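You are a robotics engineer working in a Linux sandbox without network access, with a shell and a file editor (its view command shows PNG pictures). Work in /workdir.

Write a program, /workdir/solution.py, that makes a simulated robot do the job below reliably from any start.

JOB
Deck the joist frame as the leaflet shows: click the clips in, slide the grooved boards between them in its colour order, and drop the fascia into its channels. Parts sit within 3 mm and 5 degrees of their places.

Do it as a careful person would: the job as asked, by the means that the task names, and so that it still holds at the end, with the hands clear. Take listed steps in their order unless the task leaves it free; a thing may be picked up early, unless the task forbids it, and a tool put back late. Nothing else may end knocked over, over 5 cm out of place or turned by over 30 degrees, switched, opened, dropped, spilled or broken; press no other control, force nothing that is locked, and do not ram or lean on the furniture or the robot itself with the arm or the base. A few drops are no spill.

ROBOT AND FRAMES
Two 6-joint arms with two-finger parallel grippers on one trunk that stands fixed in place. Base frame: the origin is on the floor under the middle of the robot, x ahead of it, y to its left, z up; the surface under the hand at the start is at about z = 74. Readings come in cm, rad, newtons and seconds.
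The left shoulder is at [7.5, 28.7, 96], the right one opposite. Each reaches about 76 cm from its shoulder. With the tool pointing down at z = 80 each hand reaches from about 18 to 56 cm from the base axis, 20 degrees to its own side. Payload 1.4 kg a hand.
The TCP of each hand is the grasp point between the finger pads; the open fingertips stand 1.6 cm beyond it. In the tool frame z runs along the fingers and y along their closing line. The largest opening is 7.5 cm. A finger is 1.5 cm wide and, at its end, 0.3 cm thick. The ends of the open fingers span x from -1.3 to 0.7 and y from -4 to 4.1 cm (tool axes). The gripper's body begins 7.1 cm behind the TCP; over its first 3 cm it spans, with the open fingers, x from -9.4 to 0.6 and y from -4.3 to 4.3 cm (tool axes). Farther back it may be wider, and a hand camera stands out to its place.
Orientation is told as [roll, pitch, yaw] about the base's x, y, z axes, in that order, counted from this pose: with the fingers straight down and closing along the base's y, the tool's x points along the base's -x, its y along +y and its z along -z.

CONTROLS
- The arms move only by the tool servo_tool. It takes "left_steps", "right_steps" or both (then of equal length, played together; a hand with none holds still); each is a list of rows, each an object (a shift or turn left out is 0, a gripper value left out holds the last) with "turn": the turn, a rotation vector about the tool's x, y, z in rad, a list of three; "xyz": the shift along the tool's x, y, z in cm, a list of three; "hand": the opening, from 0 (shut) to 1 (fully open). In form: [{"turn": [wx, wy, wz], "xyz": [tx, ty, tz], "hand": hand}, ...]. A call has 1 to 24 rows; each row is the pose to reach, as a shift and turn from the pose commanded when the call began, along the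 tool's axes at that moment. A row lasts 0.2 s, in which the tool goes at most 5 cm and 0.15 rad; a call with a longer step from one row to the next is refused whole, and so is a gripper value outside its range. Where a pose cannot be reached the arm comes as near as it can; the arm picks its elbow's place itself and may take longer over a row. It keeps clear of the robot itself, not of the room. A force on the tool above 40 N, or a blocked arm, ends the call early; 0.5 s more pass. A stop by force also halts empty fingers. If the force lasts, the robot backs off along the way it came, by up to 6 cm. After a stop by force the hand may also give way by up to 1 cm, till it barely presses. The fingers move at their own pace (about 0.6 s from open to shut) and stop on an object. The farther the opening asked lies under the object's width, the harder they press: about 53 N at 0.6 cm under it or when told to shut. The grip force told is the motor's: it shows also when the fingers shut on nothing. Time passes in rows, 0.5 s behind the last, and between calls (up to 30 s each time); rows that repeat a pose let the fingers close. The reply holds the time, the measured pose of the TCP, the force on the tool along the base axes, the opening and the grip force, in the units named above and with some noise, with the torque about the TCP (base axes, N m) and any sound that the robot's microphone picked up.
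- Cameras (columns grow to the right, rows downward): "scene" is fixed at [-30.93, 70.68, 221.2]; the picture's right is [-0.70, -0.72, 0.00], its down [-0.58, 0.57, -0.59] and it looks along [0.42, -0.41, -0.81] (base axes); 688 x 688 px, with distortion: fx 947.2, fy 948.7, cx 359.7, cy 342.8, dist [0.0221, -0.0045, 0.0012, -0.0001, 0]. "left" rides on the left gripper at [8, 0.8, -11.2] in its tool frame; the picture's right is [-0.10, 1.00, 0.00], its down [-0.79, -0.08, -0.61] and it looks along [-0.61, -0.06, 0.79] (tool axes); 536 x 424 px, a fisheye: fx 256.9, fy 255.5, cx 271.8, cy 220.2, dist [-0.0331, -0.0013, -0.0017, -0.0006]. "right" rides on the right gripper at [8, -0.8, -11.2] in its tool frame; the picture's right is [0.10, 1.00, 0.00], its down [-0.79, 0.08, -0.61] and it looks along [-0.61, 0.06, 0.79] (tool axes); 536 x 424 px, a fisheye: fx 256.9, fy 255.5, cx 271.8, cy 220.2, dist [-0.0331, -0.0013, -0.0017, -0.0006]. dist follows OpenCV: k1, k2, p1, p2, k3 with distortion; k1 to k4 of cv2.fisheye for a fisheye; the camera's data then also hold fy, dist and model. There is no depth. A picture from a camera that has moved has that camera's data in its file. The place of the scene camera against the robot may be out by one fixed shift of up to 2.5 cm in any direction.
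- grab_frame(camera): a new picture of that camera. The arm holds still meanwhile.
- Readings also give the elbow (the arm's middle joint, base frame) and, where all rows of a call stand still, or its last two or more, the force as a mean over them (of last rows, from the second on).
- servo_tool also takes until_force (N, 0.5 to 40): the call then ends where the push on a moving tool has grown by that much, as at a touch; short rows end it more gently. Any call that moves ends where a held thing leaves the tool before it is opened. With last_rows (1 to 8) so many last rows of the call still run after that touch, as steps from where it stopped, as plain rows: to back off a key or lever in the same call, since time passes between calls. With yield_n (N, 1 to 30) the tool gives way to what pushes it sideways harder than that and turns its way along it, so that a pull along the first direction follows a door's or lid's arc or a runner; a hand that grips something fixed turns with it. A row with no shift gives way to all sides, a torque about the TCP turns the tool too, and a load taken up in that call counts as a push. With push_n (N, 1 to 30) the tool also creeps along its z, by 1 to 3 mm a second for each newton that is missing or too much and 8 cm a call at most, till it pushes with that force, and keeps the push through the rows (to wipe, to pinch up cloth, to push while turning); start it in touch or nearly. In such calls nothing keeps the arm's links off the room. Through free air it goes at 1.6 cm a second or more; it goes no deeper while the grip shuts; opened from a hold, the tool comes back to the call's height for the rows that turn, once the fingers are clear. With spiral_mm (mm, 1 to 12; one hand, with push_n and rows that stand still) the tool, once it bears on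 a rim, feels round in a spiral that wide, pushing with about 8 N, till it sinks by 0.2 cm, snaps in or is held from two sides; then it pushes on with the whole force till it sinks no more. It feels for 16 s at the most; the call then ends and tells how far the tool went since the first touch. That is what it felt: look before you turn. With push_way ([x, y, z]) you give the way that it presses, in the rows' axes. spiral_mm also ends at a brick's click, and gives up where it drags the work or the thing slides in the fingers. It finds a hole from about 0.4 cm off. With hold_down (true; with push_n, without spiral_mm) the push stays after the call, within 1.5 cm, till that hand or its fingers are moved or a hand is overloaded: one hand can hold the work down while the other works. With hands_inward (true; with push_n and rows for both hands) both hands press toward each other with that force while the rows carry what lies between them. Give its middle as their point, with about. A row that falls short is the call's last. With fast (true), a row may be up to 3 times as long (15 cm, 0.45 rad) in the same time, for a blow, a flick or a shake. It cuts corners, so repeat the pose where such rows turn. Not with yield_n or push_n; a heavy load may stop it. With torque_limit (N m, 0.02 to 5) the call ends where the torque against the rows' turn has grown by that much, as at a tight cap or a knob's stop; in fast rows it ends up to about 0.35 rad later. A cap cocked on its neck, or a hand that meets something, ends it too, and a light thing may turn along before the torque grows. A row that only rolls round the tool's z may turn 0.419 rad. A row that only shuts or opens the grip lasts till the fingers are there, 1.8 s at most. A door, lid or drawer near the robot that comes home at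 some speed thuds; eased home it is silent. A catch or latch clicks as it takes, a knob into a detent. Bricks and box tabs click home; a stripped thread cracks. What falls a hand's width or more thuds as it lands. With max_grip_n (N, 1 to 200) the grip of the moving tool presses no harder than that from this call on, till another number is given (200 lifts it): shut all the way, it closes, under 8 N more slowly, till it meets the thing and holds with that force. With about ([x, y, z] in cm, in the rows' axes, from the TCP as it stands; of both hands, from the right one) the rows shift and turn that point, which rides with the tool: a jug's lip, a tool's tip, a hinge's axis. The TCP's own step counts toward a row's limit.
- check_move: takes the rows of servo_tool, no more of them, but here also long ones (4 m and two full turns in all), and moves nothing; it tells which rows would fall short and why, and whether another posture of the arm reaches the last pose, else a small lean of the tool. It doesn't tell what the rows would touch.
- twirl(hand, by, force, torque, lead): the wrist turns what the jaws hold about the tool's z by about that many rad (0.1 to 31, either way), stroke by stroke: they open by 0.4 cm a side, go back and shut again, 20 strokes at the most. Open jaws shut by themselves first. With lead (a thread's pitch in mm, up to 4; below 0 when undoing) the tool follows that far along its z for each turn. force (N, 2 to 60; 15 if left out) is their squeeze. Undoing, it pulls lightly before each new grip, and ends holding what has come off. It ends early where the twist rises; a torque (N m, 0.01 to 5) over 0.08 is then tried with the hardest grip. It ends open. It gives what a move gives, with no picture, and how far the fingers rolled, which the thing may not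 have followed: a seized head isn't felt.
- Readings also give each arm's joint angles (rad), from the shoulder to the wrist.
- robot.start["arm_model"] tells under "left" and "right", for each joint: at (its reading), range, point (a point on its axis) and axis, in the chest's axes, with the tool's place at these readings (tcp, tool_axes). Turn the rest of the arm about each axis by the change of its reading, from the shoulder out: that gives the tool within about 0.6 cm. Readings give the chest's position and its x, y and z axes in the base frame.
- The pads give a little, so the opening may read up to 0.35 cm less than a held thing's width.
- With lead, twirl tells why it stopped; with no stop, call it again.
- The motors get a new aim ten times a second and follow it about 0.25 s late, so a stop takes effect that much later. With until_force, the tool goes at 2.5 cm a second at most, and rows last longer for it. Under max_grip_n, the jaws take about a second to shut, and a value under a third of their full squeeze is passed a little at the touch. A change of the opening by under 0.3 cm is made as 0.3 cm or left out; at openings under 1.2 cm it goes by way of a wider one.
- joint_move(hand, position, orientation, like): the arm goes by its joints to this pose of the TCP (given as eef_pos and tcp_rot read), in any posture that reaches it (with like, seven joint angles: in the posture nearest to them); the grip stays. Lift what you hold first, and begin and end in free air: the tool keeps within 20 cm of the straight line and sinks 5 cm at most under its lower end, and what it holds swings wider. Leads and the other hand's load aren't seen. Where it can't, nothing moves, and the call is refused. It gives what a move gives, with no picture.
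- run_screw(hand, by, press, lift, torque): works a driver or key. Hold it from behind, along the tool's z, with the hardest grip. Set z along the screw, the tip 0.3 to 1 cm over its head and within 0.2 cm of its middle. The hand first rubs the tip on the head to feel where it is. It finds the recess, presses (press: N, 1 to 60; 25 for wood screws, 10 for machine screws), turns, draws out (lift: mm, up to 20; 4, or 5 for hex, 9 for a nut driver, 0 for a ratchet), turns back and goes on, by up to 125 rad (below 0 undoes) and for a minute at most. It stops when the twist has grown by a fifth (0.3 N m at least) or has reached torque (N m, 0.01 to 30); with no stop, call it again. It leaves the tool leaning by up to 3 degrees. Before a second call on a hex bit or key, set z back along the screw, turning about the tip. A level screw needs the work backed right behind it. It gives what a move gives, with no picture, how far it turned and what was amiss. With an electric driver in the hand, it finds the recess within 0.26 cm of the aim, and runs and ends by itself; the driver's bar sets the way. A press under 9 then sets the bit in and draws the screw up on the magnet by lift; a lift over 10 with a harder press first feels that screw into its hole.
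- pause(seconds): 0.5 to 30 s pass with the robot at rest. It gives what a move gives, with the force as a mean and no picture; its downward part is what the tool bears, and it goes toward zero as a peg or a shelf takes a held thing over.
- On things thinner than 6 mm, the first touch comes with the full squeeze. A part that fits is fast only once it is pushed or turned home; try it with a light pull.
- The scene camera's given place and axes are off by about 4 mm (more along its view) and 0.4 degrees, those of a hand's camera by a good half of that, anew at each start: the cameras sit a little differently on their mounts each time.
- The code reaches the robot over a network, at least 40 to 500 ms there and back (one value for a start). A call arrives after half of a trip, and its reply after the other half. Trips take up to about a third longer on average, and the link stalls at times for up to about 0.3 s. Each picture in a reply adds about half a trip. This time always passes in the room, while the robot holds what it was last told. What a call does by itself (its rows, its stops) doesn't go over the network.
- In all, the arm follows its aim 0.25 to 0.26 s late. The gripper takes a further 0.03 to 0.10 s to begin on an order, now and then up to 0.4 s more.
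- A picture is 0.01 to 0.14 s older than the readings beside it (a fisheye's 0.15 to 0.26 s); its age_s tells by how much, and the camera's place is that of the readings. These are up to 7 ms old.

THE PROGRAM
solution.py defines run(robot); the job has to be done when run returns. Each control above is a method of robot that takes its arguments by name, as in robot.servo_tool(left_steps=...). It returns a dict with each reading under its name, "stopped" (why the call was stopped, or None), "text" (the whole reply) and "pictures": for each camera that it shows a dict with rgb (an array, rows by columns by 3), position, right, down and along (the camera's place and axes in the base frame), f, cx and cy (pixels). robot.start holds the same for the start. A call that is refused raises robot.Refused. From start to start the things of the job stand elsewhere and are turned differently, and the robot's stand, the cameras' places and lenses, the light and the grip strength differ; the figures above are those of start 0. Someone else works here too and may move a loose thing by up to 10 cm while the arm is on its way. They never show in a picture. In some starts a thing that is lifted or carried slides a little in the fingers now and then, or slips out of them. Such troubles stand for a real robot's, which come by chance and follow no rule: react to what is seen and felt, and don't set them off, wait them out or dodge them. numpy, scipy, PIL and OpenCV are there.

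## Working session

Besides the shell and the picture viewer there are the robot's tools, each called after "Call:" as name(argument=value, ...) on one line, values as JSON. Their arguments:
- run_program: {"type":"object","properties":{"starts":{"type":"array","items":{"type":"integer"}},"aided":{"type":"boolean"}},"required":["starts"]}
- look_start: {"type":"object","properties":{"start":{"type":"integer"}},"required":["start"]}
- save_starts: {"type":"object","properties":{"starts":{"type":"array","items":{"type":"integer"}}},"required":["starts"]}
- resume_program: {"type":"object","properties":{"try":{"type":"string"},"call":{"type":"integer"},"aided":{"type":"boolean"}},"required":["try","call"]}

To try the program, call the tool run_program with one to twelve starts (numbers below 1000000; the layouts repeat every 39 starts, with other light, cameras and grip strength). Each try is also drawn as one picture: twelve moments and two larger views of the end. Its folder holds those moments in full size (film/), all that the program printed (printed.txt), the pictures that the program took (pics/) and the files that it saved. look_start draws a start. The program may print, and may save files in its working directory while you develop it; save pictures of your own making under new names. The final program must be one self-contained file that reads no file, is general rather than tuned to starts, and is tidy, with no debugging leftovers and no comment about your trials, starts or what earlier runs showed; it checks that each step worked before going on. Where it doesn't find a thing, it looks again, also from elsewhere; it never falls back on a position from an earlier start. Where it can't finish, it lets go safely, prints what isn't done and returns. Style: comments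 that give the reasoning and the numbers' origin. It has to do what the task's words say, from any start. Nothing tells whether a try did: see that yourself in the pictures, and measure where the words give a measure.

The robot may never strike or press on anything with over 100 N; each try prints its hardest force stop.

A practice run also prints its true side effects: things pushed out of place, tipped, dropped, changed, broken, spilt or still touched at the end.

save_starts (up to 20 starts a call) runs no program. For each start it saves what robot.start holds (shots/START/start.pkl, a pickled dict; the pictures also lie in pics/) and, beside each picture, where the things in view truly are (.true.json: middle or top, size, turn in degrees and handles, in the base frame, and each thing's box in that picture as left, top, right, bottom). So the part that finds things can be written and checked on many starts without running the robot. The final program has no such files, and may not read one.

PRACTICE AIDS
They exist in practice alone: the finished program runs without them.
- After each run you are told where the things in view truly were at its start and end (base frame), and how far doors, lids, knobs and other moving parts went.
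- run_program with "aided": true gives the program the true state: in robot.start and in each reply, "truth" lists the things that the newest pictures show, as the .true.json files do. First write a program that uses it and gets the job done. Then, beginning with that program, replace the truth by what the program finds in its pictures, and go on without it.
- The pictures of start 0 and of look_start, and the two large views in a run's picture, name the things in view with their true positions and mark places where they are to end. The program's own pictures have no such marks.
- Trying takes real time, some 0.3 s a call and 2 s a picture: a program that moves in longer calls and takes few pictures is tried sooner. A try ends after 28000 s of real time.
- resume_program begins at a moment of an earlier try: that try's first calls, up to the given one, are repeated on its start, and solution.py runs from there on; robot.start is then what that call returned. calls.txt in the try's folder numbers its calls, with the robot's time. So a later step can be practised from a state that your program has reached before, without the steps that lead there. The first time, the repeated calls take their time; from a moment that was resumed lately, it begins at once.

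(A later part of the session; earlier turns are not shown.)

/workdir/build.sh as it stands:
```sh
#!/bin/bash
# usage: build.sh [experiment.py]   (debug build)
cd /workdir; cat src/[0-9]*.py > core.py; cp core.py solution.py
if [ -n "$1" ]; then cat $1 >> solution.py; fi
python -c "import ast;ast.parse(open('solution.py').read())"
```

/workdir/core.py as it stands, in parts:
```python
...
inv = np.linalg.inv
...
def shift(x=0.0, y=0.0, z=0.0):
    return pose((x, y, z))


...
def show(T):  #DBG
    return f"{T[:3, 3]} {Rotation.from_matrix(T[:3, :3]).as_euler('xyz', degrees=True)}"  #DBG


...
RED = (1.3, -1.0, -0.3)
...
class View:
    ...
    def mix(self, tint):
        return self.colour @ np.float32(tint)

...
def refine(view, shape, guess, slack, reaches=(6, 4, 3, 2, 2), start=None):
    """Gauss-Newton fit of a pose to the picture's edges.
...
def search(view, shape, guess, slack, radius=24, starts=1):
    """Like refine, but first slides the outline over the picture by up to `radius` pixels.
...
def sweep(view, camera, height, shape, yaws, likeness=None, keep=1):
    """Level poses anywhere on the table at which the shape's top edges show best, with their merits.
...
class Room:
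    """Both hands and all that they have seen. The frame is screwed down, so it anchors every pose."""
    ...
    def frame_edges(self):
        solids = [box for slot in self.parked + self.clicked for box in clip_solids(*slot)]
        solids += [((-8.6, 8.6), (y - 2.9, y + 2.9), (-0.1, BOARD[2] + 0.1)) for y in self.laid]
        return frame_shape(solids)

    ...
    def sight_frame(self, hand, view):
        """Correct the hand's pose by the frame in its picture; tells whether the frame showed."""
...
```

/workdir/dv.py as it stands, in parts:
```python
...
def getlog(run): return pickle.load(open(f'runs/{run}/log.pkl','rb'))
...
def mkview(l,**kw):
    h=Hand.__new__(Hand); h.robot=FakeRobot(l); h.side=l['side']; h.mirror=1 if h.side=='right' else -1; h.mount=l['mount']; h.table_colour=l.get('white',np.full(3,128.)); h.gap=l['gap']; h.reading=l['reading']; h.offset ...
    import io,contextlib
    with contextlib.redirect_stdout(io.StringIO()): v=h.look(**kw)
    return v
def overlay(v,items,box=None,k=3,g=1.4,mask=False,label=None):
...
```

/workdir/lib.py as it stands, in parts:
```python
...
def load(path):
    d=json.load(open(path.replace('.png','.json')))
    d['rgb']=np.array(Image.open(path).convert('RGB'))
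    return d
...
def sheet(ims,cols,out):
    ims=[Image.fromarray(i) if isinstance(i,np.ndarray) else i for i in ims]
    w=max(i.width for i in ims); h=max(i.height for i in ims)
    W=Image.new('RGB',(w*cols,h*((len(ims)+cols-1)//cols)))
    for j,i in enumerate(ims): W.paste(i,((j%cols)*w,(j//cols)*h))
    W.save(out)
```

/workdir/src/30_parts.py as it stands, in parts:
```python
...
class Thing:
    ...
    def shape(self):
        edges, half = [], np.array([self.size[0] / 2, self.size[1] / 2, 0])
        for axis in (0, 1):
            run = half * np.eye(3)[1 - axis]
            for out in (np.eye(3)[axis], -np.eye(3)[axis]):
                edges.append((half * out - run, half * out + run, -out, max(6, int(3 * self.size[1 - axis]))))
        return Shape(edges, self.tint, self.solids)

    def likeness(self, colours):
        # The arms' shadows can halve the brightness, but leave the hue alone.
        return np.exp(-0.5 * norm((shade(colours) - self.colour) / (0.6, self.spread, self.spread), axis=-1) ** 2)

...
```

```bash
cd /workdir; cat runs/010_start4/trace.txt | grep -v ' pic ' | cut -c1-330 | sed -n '1,200p' | sed 's/ lag / l/; s/   */ /g'
```

```text
 l t=2.4 n=9 at [ 31. 27.13 101.84] l[ 0. 0.13 -0.16] F [ 0.3 -0.7 0.7] gap 7.5 
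 r t=4.8 n=9 at [ 31.02 -26.95 102. ] l[0.02 0.05 0. ] F [0.4 0.2 1.4] gap 7.5 
calib left 0.9722222222222222 72 [ 7.91 0.86 -11.19] [-37.56 0.19 95.55]
spot frame 0.9744408945686901 313
calib right 1.0 72 [ 7.86 -0.94 -10.97] [-37.66 -0.12 84.28]
spot frame 0.9846625766871165 326
frame [53.29 9.87 79. ] [0. 0. 0.02]
table [170.42 144.93 117.2 ] 0.628075837031061
table [125.16 115.05 93.17] 0.5757575757575758
 fascia 0.99/150 like 0.98
 fascia 0.82/164 like 0.98
 fascia 0.95/147 like 0.99
 fascia 0.73/164 like 0.97
spotted fascia [27.79 -7.34 80.38] [ -0.89 0.09 -89.7 ]
 clip holder 0.72/97 like 0.94
 clip holder 0.91/130 like 0.96
 clip holder 0.71/97 like 0.93
 clip holder 0.72/98 like 0.93
spotted clip holder [ 51.97 -21.84 76.25] [-0.23 -7.21 10.95]
 red board 0.67/134 like 0.98
 red board 0.59/134 like 0.97
 red board 0.60/134 like 0.97
 red board 0.56/134 like 0.97
 beige board 0.84/90 like 0.99
 beige board 0.99/78 like 0.99
 beige board 0.55/108 like 0.98
 beige board 0.61/101 like 0.99
spotted beige board [62.29 42.48 76.78] [ 0.29 0.35 -7.86]
 grey board 0.94/134 like 0.97
 grey board 0.94/134 like 0.97
 grey board 0.69/134 like 0.97
 grey board 0.65/122 like 0.98
spotted grey board [54.88 32.23 76.64] [-0.33 0.84 11.99]
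HOP ('seat', (-2.5, 5.7)) right 35 (5.0, -9.6)
 r t=12.6 n=11 at [ 47.51 -17.09 85.98] l[-0.11 -0.21 0.06] F [-0.2 -1. 0.1] gap 1.65 
 clip holder 1.00/106 like 0.89
 at [ 53.02 -21.29 76. ] [-0. -0. 11.3] twist [ 0.63 -1.95 -0.27]
 r t=14.2 n=4 at [ 48.92 -16.05 81.08] l[0.19 0.09 0.22] F [ 0.5 -0.2 0.9] gap 1.65 
 r t=15.2 n=2 at [ 48.52 -16.35 80.71] l[0.08 0.09 0.01] F [ 0.2 0.5 -0.4] gap 1.65 
 r t=16.1 n=2 at [ 48.53 -16.4 80.74] l[-0.02 0.04 -0.16] F [-0.6 -0.4 -1.2] gap 1.65 
 clip holder 1.00/91 like 0.80
 at [ 53.05 -21.46 76. ] [ 0. 0. 11.] twist [ 0.63 -1.98 -0.27]
 r t=17.3 n=2 at [ 48.76 -16.42 79.49] l[0.04 0.12 0.41] F [-0.2 0.6 0.2] gap 1.65 
 r t=18.3 n=2 at [ 48.77 -16.52 79.11] l[0.12 0.1 0.6 ] F [-5.4 -0.9 3.7] gap 1.66 
 r t=19.2 n=2 at [ 48.77 -16.49 79.11] l[0.2 0.11 0.79] F [-1.6 -0.7 3. ] gap 1.66 
 clip holder 0.99/83 like 0.83
 at [ 53.06 -21.47 76. ] [-0. -0. 10.91] twist [ 0.68 -1.89 -0.27]
 grasp off [0.06 0.01 1.82] [-179.84 35.16 -179.75]
 r t=20.4 n=2 at [ 48.77 -16.51 79.17] l[0.26 0.11 1.04] F [-2. -0.6 4.3] gap 1.66 
 r t=21.4 n=2 at [ 48.77 -16.49 79.15] l[0.31 0.13 1.27] F [-2. -0.5 6. ] gap 1.66 
 r t=22.8 n=3 at [ 49.04 -16.36 79.25] l[0.58 0.26 1.37] F [-2.1 -1.9 4.7] gap 0.56 
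 clip holder 1.00/94 like 0.78
 at [ 53.07 -21.44 76. ] [ 0. 0. 10.67] twist [ 0.58 -2. -0.27]
 held [1.5 0. 2.94] [180. -35.99 180. ] tip [0.34 0. 1.91] [180. 35.99 180. ]
 r t=24.5 n=5 at [ 48.29 -16.69 80.99] l[-0.18 -0.06 -0.4 ] F [ 0.7 -0.2 -0.4] gap 0.56 
 r t=27.1 n=10 at [57.93 0.32 87.28] l[0.15 0.05 0.52] F [2.4 1.6 1.4] gap 0.56 
 clip 0.96/50 moved [ 0.09 -0. 0.1 ] [-0.06 -0.11 0.11]
 frame 0.98/180 offset [0.18 0.21 0.7 ] twist [ 0.99 -2.24 -0.32]
 r t=28.4 n=3 at [57.79 0.34 83.99] l[0.25 0.11 0.7 ] F [3. 3.1 1.8] gap 0.56 
 r t=29.4 n=2 at [57.78 0.28 83.95] l[0.34 0.1 0.84] F [1.4 0.9 2.6] gap 0.56 
 r t=30.4 n=2 at [57.79 0.29 83.92] l[0.43 0.11 0.95] F [-4. -2.4 1. ] gap 0.56 
 clip 0.76/49 moved [ 0.02 0.01 -0. ] [ 0.12 -0.97 0.2 ]
 frame 0.93/190 offset [-0.09 -0.01 0.23] twist [ 0.5 -1.73 -0.42]
 over slot [-0.17 -0.22 1.28] [-0.34 -0.75 0.16]
 r t=31.5 n=2 at [57.59 0.19 83.49] l[0.3 0.03 0.61] F [1. 0.1 1.3] gap 0.56 
 r t=32.5 n=2 at [57.54 0.19 83.46] l[ 0.11 -0.05 0.25] F [-6.7 -5.2 -0.8] gap 0.56 
 r t=33.5 n=2 at [57.63 0.17 83.57] l[ 0.01 -0.15 -0. ] F [-6.2 -4.8 0.2] gap 0.56 
 clip 0.86/50 moved [ 0.01 -0. 0. ] [ 0.04 -0.26 -0.07]
 frame 0.95/193 offset [-0.2 0.09 0.1 ] twist [ 0.51 -1.72 -0.1 ]
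 over slot [-0.23 -0.01 1.26] [-0.16 0.2 0.18]
 r t=34.6 n=2 at [57.71 0.26 83.84] l[-0.02 -0.16 0.01] F [-7.4 -4.7 -1.4] gap 0.56 
 clip 0.88/50 moved [-0.01 0.01 -0.03] [0.2 1.21 0.25]
 frame 0.95/189 offset [-0.27 0.19 0.17] twist [ 0.51 -1.77 -0.19]
 over slot [-0.11 0.1 1.71] [ 0.4 1.2 -0. ]
 r t=54.4 n=2 at [57.21 0.68 82.17] l[-0.45 0.16 -1.73] F [ 2.7 -1.4 5.6] gap 0.56 {'push_n': 3, 'spiral_mm': 4} ['the right tool went since the first touch: [-0.28, 0.02, -0.05]']
 clip 0.67/49 moved [-0. -0.01 -0. ] [-0.17 0.5 -0.14]
 frame 0.88/183 offset [ 0.05 -0.21 0.31] twist [ 0.28 -2.01 -0.68]
 in slot [0.04 0. 0.16] [ 0.29 -3.06 -1.15]
 r t=55.9 n=3 at [57.41 0.46 82.25] l[-0.12 0.18 -0.06] F [ 2.2 -0.3 3.7] gap 1.66 
 r t=57.3 n=4 at [55.96 0.56 83.67] l[-1.57 0.28 -2.64] F [2.9 2.6 0.7] gap 1.66 
MARK call 37 t 57.3
HOP ('slot', (5.0, -9.6)) left 35 (5.0, 9.6)
 r t=61.4 n=15 at [ 30.85 -26.74 101.44] l[-0.15 0.26 -0.56] F [0. 0.3 0.9] gap 1.66 
 l t=65.0 n=15 at [57.2 0.53 84.94] l[-0.26 0.25 -1.08] F [ 2. -0.7 0. ] gap 1.7 
 frame 0.98/163 offset [ 0.86 -0.98 2.09] twist [-2.95 -3.45 -0.82]
 l t=66.3 n=3 at [57.65 -0.17 84.77] l[-0.07 -0.19 -0.32] F [-6.3 3.6 -1.4] gap 1.7 
 l t=67.3 n=2 at [57.75 0.12 84.81] l[ 0.22 -0.35 0.48] F [-0.7 0.8 -0.5] gap 1.7 
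 l t=68.3 n=2 at [57.49 0.25 84.09] l[ 0.25 -0.37 0.55] F [-1.2 0.4 1.3] gap 1.72 
 frame 0.91/203 offset [-0.27 -0.41 0.13] twist [-1.19 -0.91 -0.95]
 l t=69.4 n=2 at [56.56 0.65 82.08] l[-0.66 -0. 0.61] F [-0.6 -1.6 4.2] gap 1.69 
 l t=70.4 n=2 at [56.61 0.64 82.04] l[-1.51 0.36 0.63] F [-5.1 1.2 3.4] gap 1.68 
 l t=71.4 n=2 at [56.64 0.6 82.04] l[-2.33 0.68 0.64] F [-9.9 4.5 6.7] gap 1.66 
 frame 0.89/199 offset [-0.4 -0.4 0.17] twist [-0.93 -0.75 -1.11]
 grasp off [-1. 0.36 1.59] [178.39 32.97 178.37]
 l t=72.5 n=2 at [56.54 0.6 82.07] l[-3.25 1.01 0.7 ] F [-7.1 3.1 9.8] gap 1.66 
 l t=73.5 n=2 at [56.61 0.57 82.03] l[-4.1 1.3 0.71] F [-12.5 3.9 9.9] gap 1.66 
 l t=74.9 n=3 at [56.59 0.18 82.06] l[-4.12 0.91 0.74] F [-12.6 2.8 9.4] gap 0.59 
 frame 0.92/198 offset [-0.5 -0.4 0.21] twist [-0.88 -0.67 -1.27]
 held [0.15 0. 3.5 ] [180. -33.46 180. ] tip [-1. 0. 1.61] [180. 33.46 180. ]
 l t=76.7 n=5 at [56.61 0.17 82.92] l[-4. 0.9 -1.94] F [-9.4 3.3 0. ] gap 0.59 
 l t=79.2 n=10 at [56.43 19.66 86.57] l[-0.06 0.18 0.07] F [ 0.2 0.3 -0.2] gap 0.59 
 clip 0.94/31 moved [ 0.07 -0.01 0.08] [-0.31 -0.04 -0.35]
 frame 0.99/209 offset [-0.13 -0.12 0.44] twist [-0.86 -1.45 -0.77]
 l t=80.6 n=3 at [56.49 19.43 83.95] l[0.02 0.16 0.44] F [-0.1 1. 0.4] gap 0.59 
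 l t=81.6 n=2 at [56.36 19.37 83.52] l[-0.03 0.07 0.39] F [-1.3 0.8 0.3] gap 0.59 
 l t=82.5 n=2 at [56.36 19.48 83.4 ] l[-0.09 0.1 0.21] F [-1.5 -0.1 -0.5] gap 0.59 
 clip 0.97/35 moved [-0.07 -0.01 -0.13] [-0.1 -0.15 -0.28]
 frame 0.93/213 offset [-0.15 -0.1 0.42] twist [-0.94 -1.61 -0.75]
 over slot [-0.16 0.03 1.33] [-0.09 -0.02 -0.47]
 l t=83.7 n=2 at [56.62 19.4 83.68] l[0.03 0.05 0.19] F [-1. 1. -0.1] gap 0.59 
 l t=84.7 n=2 at [56.56 19.45 83.66] l[0.09 0.04 0.14] F [-0.8 0.7 -0.7] gap 0.59 
 clip 0.94/33 moved [ 0.08 -0. 0.09] [-0.12 0. -0.25]
 frame 0.93/209 offset [-0.13 -0.03 0.41] twist [-0.96 -1.53 -0.69]
 over slot [0.17 0.08 1.7 ] [ 0.09 -0.21 0.02]
 l t=85.8 n=2 at [56.44 19.49 83.61] l[0.11 0.09 0.14] F [-0.8 -0.1 0.2] gap 0.59 
 clip 1.00/33 moved [ 0.01 0. -0.01] [-0.11 -0.1 -0.06]
 frame 0.95/211 offset [-0.12 -0. 0.4 ] twist [-1. -1.5 -0.74]
 over slot [0.03 0.09 1.62] [ 0.04 0.01 -0.09]
 l t=104.5 n=2 at [56.55 19.5 81.97] l[ 0.21 0.07 -1.49] F [-5.6 0.9 9.3] gap 0.59 {'push_n': 22, 'spiral_mm': 4} ['the left tool went since the first touch: [0.0, -0.06, -0.03]']
 clip 0.61/33 moved [ 0. 0. -0.01] [-0. -0.16 -0.01]
 frame 0.88/206 offset [-0.18 -0.13 0.51] twist [-0.73 -1.67 -0.7 ]
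 in slot [ 0.1 -0. 0.11] [ 1.23 -0.68 -0.37]
 l t=107.3 n=10 at [56.46 19.37 81.85] l[-0.03 0. -0.23] F [-12. 1.4 22.1] gap 0.59 {'push_n': 24} ['heard: snap']
 l t=108.7 n=3 at [56.43 19.61 81.86] l[-0.03 0.24 0.01] F [-11.5 2.7 20.2] gap 1.64 
 l t=110.1 n=4 at [56.41 19.64 82.06] l[-0.05 0.27 -3.79] F [-3.8 0.5 6.5] gap 1.66 
MARK call 69 t 110.1
HOP ('seat', (-2.5, 1.9)) right 35 (5.0, -9.6)
 l t=114.0 n=12 at [31.3 27.3 97.03] l[ 0.3 0.3 -4.97] F [ 0.5 -0.6 0.5] gap 1.68 
 r t=116.8 n=11 at [ 47.69 -19.83 84.01] l[-1.75 0.36 -1.91] F [-1.3 -0.6 -0.4] gap 1.66 
 clip holder 1.00/114 like 0.83
 at [ 52.65 -21.73 76. ] [-0. 0. 12.8] twist [ 0.59 -2. -0.68]
 r t=118.1 n=3 at [ 48.97 -20.45 81.06] l[-1.75 0.52 -1.76] F [1.1 0.3 0.5] gap 1.66 
 r t=119.1 n=2 at [ 48.98 -20.55 80.87] l[-1.74 0.58 -1.8 ] F [-3.7 -0.6 1. ] gap 1.66 
 clip holder 1.00/97 like 0.80
 at [ 52.71 -21.98 76. ] [ 0. 0. 12.49] twist [ 0.32 -2.21 -0.68]
 r t=120.4 n=3 at [ 49.05 -20.75 79.22] l[-1.73 0.67 -1.5 ] F [-1.9 -0.1 2. ] gap 1.66 
 r t=121.4 n=2 at [ 49.07 -20.78 79.2 ] l[-1.71 0.73 -1.22] F [-1.1 -0.2 2.8] gap 1.66 
 r t=122.4 n=2 at [ 49.08 -20.82 79.17] l[-1.67 0.75 -0.96] F [-2.8 -1.1 5.7] gap 1.66 
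 clip holder 0.99/91 like 0.80
 at [ 52.68 -21.91 76. ] [-0. -0. 12.3] twist [ 0.59 -2.05 -0.68]
 grasp off [ 0.04 -0.03 1.76] [179.44 35.13 179.7 ]
 r t=123.9 n=3 at [ 49.23 -20.72 79.24] l[-1.51 0.83 -0.85] F [-1. -1. 2.9] gap 0.56 
 clip holder 1.00/97 like 0.78
 at [ 52.69 -21.92 76. ] [ 0. -0. 12.38] twist [ 0.54 -1.98 -0.68]
 held [1.37 0. 3. ] [180. -35.57 180. ] tip [0.22 0. 1.88] [180. 35.57 180. ]
 r t=125.7 n=5 at [ 48.74 -20.95 81.13] l[-1.99 0.6 -2.46] F [ 0.8 0.1 -0.5] gap 0.56 
 r t=128.4 n=11 at [55.75 0.86 83.84] l[-1.91 0.58 -2.9 ] F [3.9 3.2 0.1] gap 0.56 
 clip 0.94/49 moved [0.1 0.01 0.09] [ 0.14 -2.02 0.34]
 frame 0.93/213 offset [0.57 0.47 1.29] twist [ 1.65 -3.45 -0.32]
 r t=129.7 n=2 at [57.82 0.82 84.61] l[-1.76 1.13 -2.11] F [-5.3 -2.7 0.2] gap 0.56 
 r t=130.9 n=2 at [57.89 0.73 84.55] l[-1.55 1.58 -1.39] F [-5.5 -2.8 1.3] gap 0.56 
 r t=131.9 n=2 at [57.94 0.66 84.59] l[-1.28 1.97 -0.62] F [0. 1.1 4.3] gap 0.56 
 clip 0.80/49 moved [ 0.01 0. -0. ] [ 0.08 -0.3 0.05]
 frame 0.90/180 offset [-0.24 0.27 0.21] twist [ 0.65 -1.8 -0.11]
 over slot [-0.56 0.19 1.33] [0.15 0.16 0.38]
 r t=133.0 n=2 at [57.55 -0. 83.39] l[-1.41 1.69 -1.07] F [-0.2 0.7 1.6] gap 0.56 
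 r t=134.0 n=2 at [57.59 0.1 82.93] l[-1.5 1.51 -1.97] F [-1.7 -0.1 0.4] gap 0.56 
 r t=134.8 n=2 at [57.4 -0. 82.62] l[-1.78 1.23 -3.18] F [-1.6 -0.1 0.5] gap 0.56 ["right hand out of reach, approached as far as the arm can: row 1 (row 1: the arm can't take that pose from this posture; short by 0.9 cm and 0.017 rad)"]
 clip 0.79/48 moved [0.03 0.01 0.04] [ 0.1 -1.22 -0.11]
 frame 0.95/163 offset [0.19 0.54 0.25] twist [ 0.59 -1.63 -0.15]
 over slot [ 0.11 -0.03 0.5 ] [-0.44 0.09 -0.16]
 r t=152.9 n=2 at [58.11 0.46 82.35] l[ 0.28 0.19 -0.31] F [-1.4 0.6 5.2] gap 0.56 {'push_n': 3, 'spiral_mm': 4} ['right hand out of reach, approached as far as the arm can: row 2 (row 2: the arm is stretched; short by 0.0 cm and 0.0 rad)', 'the right tool went since the first touch: [-0.04, -0.02, -0.02]']
 clip 0.68/50 moved [-0. -0. -0.01] [ 0.08 0.2 -0.04]
 frame 0.92/165 offset [-0.22 0.28 0.29] twist [ 0.65 -1.91 -0.04]
 in slot [ 0.12 -0.03 0.25] [ 1.08 -2.33 -0.23]
 r t=154.4 n=3 at [57.78 0.1 82.29] l[ 0.08 -0.1 -0.1 ] F [-0.9 1.9 5.5] gap 1.66 
 r t=155.8 n=4 at [57.12 -0.92 83.68] l[-0.58 -1.12 -2.71] F [1.2 0.8 0.3] gap 1.66 
MARK call 96 t 155.8
HOP ('slot', (5.0, -9.6)) left 35 (5.0, 3.2)
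 r t=157.1 n=15 at [57.17 -0.91 84.4 ] l[ 26.17 26.09 -17.6 ] F [-1.6 -1.1 0.1] gap 1.66 ["right hand out of reach, approached as far as the arm can: row 1 (row 1: the arm can't take that pose from this posture; short by 1.1 cm and 0.07 rad)"]
Traceback (most recent call last):
 File "solution.py", line 1036, in dev_run
 try: job(dev_room(robot)) #DBG
 ~~~^^^^^^^^^^^^^^^^^
 File "solution.py", line 1043, in job
 Clipper(room).fill()
 ~~~~~~~~~~~~~~~~~~^^
 File "solution.py", line 1003, in fill
 self.set(hand, self.take(source, hand, lean), target, target == slot)
 ~~~~~~~~~^^^^^^^^^^^^^^^^^^^^
 File "solution.py", line 929, in take
 room.travel(hand, clip_grasp(place(), lean, 7 if kind == 'seat' else 4), CLIP_GAP)
 ~~~~~~~~~~~^^^^^^^^^^^^^^^^^^^^^^^^^^^^^^^^^^^^^^^^^^^^^^^^^^^^^^^^^^^^^^^^^^^^^^^
 File "solution.py", line 697, in travel
 self.go(other, self.lookout(other))
 ~~~~~~~^^^^^^^^^^^^^^^^^^^^^^^^^^^^
 File "solution.py", line 707, in go
 raise Setback(f'the {hand.side} arm was stopped on its way')
<run_path>.Setback: the right arm was stopped on its way
```

```bash
cd /workdir; ./build.sh; grep -n -A2 ' pic ' runs/010_start4/trace.txt | grep -B2 'offset \[0.18 0.21\|offset \[ 0.86\|offset \[0.57' | grep pic; cat > g4.py <<'E'
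from dv import *
L=getlog('010_start4'); F=shift(53.29,9.87,79); ims=[]
class RB: pass
rb=RB(); rb.start=pickle.load(open(f'shots/4/start.pkl','rb')); room=Room(rb); room.frame=F
for i in (8,13):
    l=L[i]; v=mkview(l); room.parked=[(5,-9.6)] if i==13 else []; sh=room.frame_edges(); g=inv(l['pose']@l['mount'])@F
    f=search(v,sh,g,(1,1,1,3,3,3)); f2=refine(v,sh,g,(.4,.4,.4,1,1,1)); print(f.share,f.count,show(F@inv(f.T)),f2.share,f2.count,show(F@inv(f2.T)))
    ims.append(overlay(v,[(sh,f.T)],(60,0,476,300),2.2))
l=L[1]; v=mkview(l); h=room.left; h.mount=l['mount']; h.reading=l['reading']; room.parked=[]; room.sight_frame(h,v); cam=h.camera
l['white']=np.array([170.42,144.93,117.2]); v=mkview(l); it=[]
for th in (room.red,room.beige):
    m,T=sweep(v,cam,76.5,th.shape(),np.arange(-90,90,4),th.likeness(v.colour).astype(np.float32),1)[0]; f=refine(v,th.shape(),inv(cam)@T,(1,1,.5,1,1,4),(5,4,3,2,2)); it.append((th.shape(),f.T)); print(show(T),f.share)
ims.append(overlay(v,it,(220,20,420,210),3.5)); v.rgb=np.dstack([np.clip(v.mix(RED)*1.5+40,0,255)]*3); ims.append(overlay(v,[],(220,20,420,210),3.5))
sheet(ims,2,'v/a.png')
E
python g4.py
```

```text
65:   pic 8 right
98:   pic 13 left
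174:   pic 26 right
0.9781420765027322 183 [45.29 -0.71 91.49] [105.85   2.76  94.61] 0.9781420765027322 183 [45.29 -0.71 91.49] [105.86   2.76  94.61]
0.9815950920245399 163 [45.19  0.67 91.59] [107.94  -2.65  85.46] 0.06521739130434782 184 [44.47  1.26 90.17] [108.89  -3.27  85.83]
   frame 0.97/313 offset [-0.   -0.2   0.17] twist [-1.17 -2.15 -0.8 ]
[34.8 32.4 76.5] [ 0.  0. 86.] 0.6940298507462687
[50.4  2.8 76.5] [  0.   0. -86.] 0.8059701492537313
```

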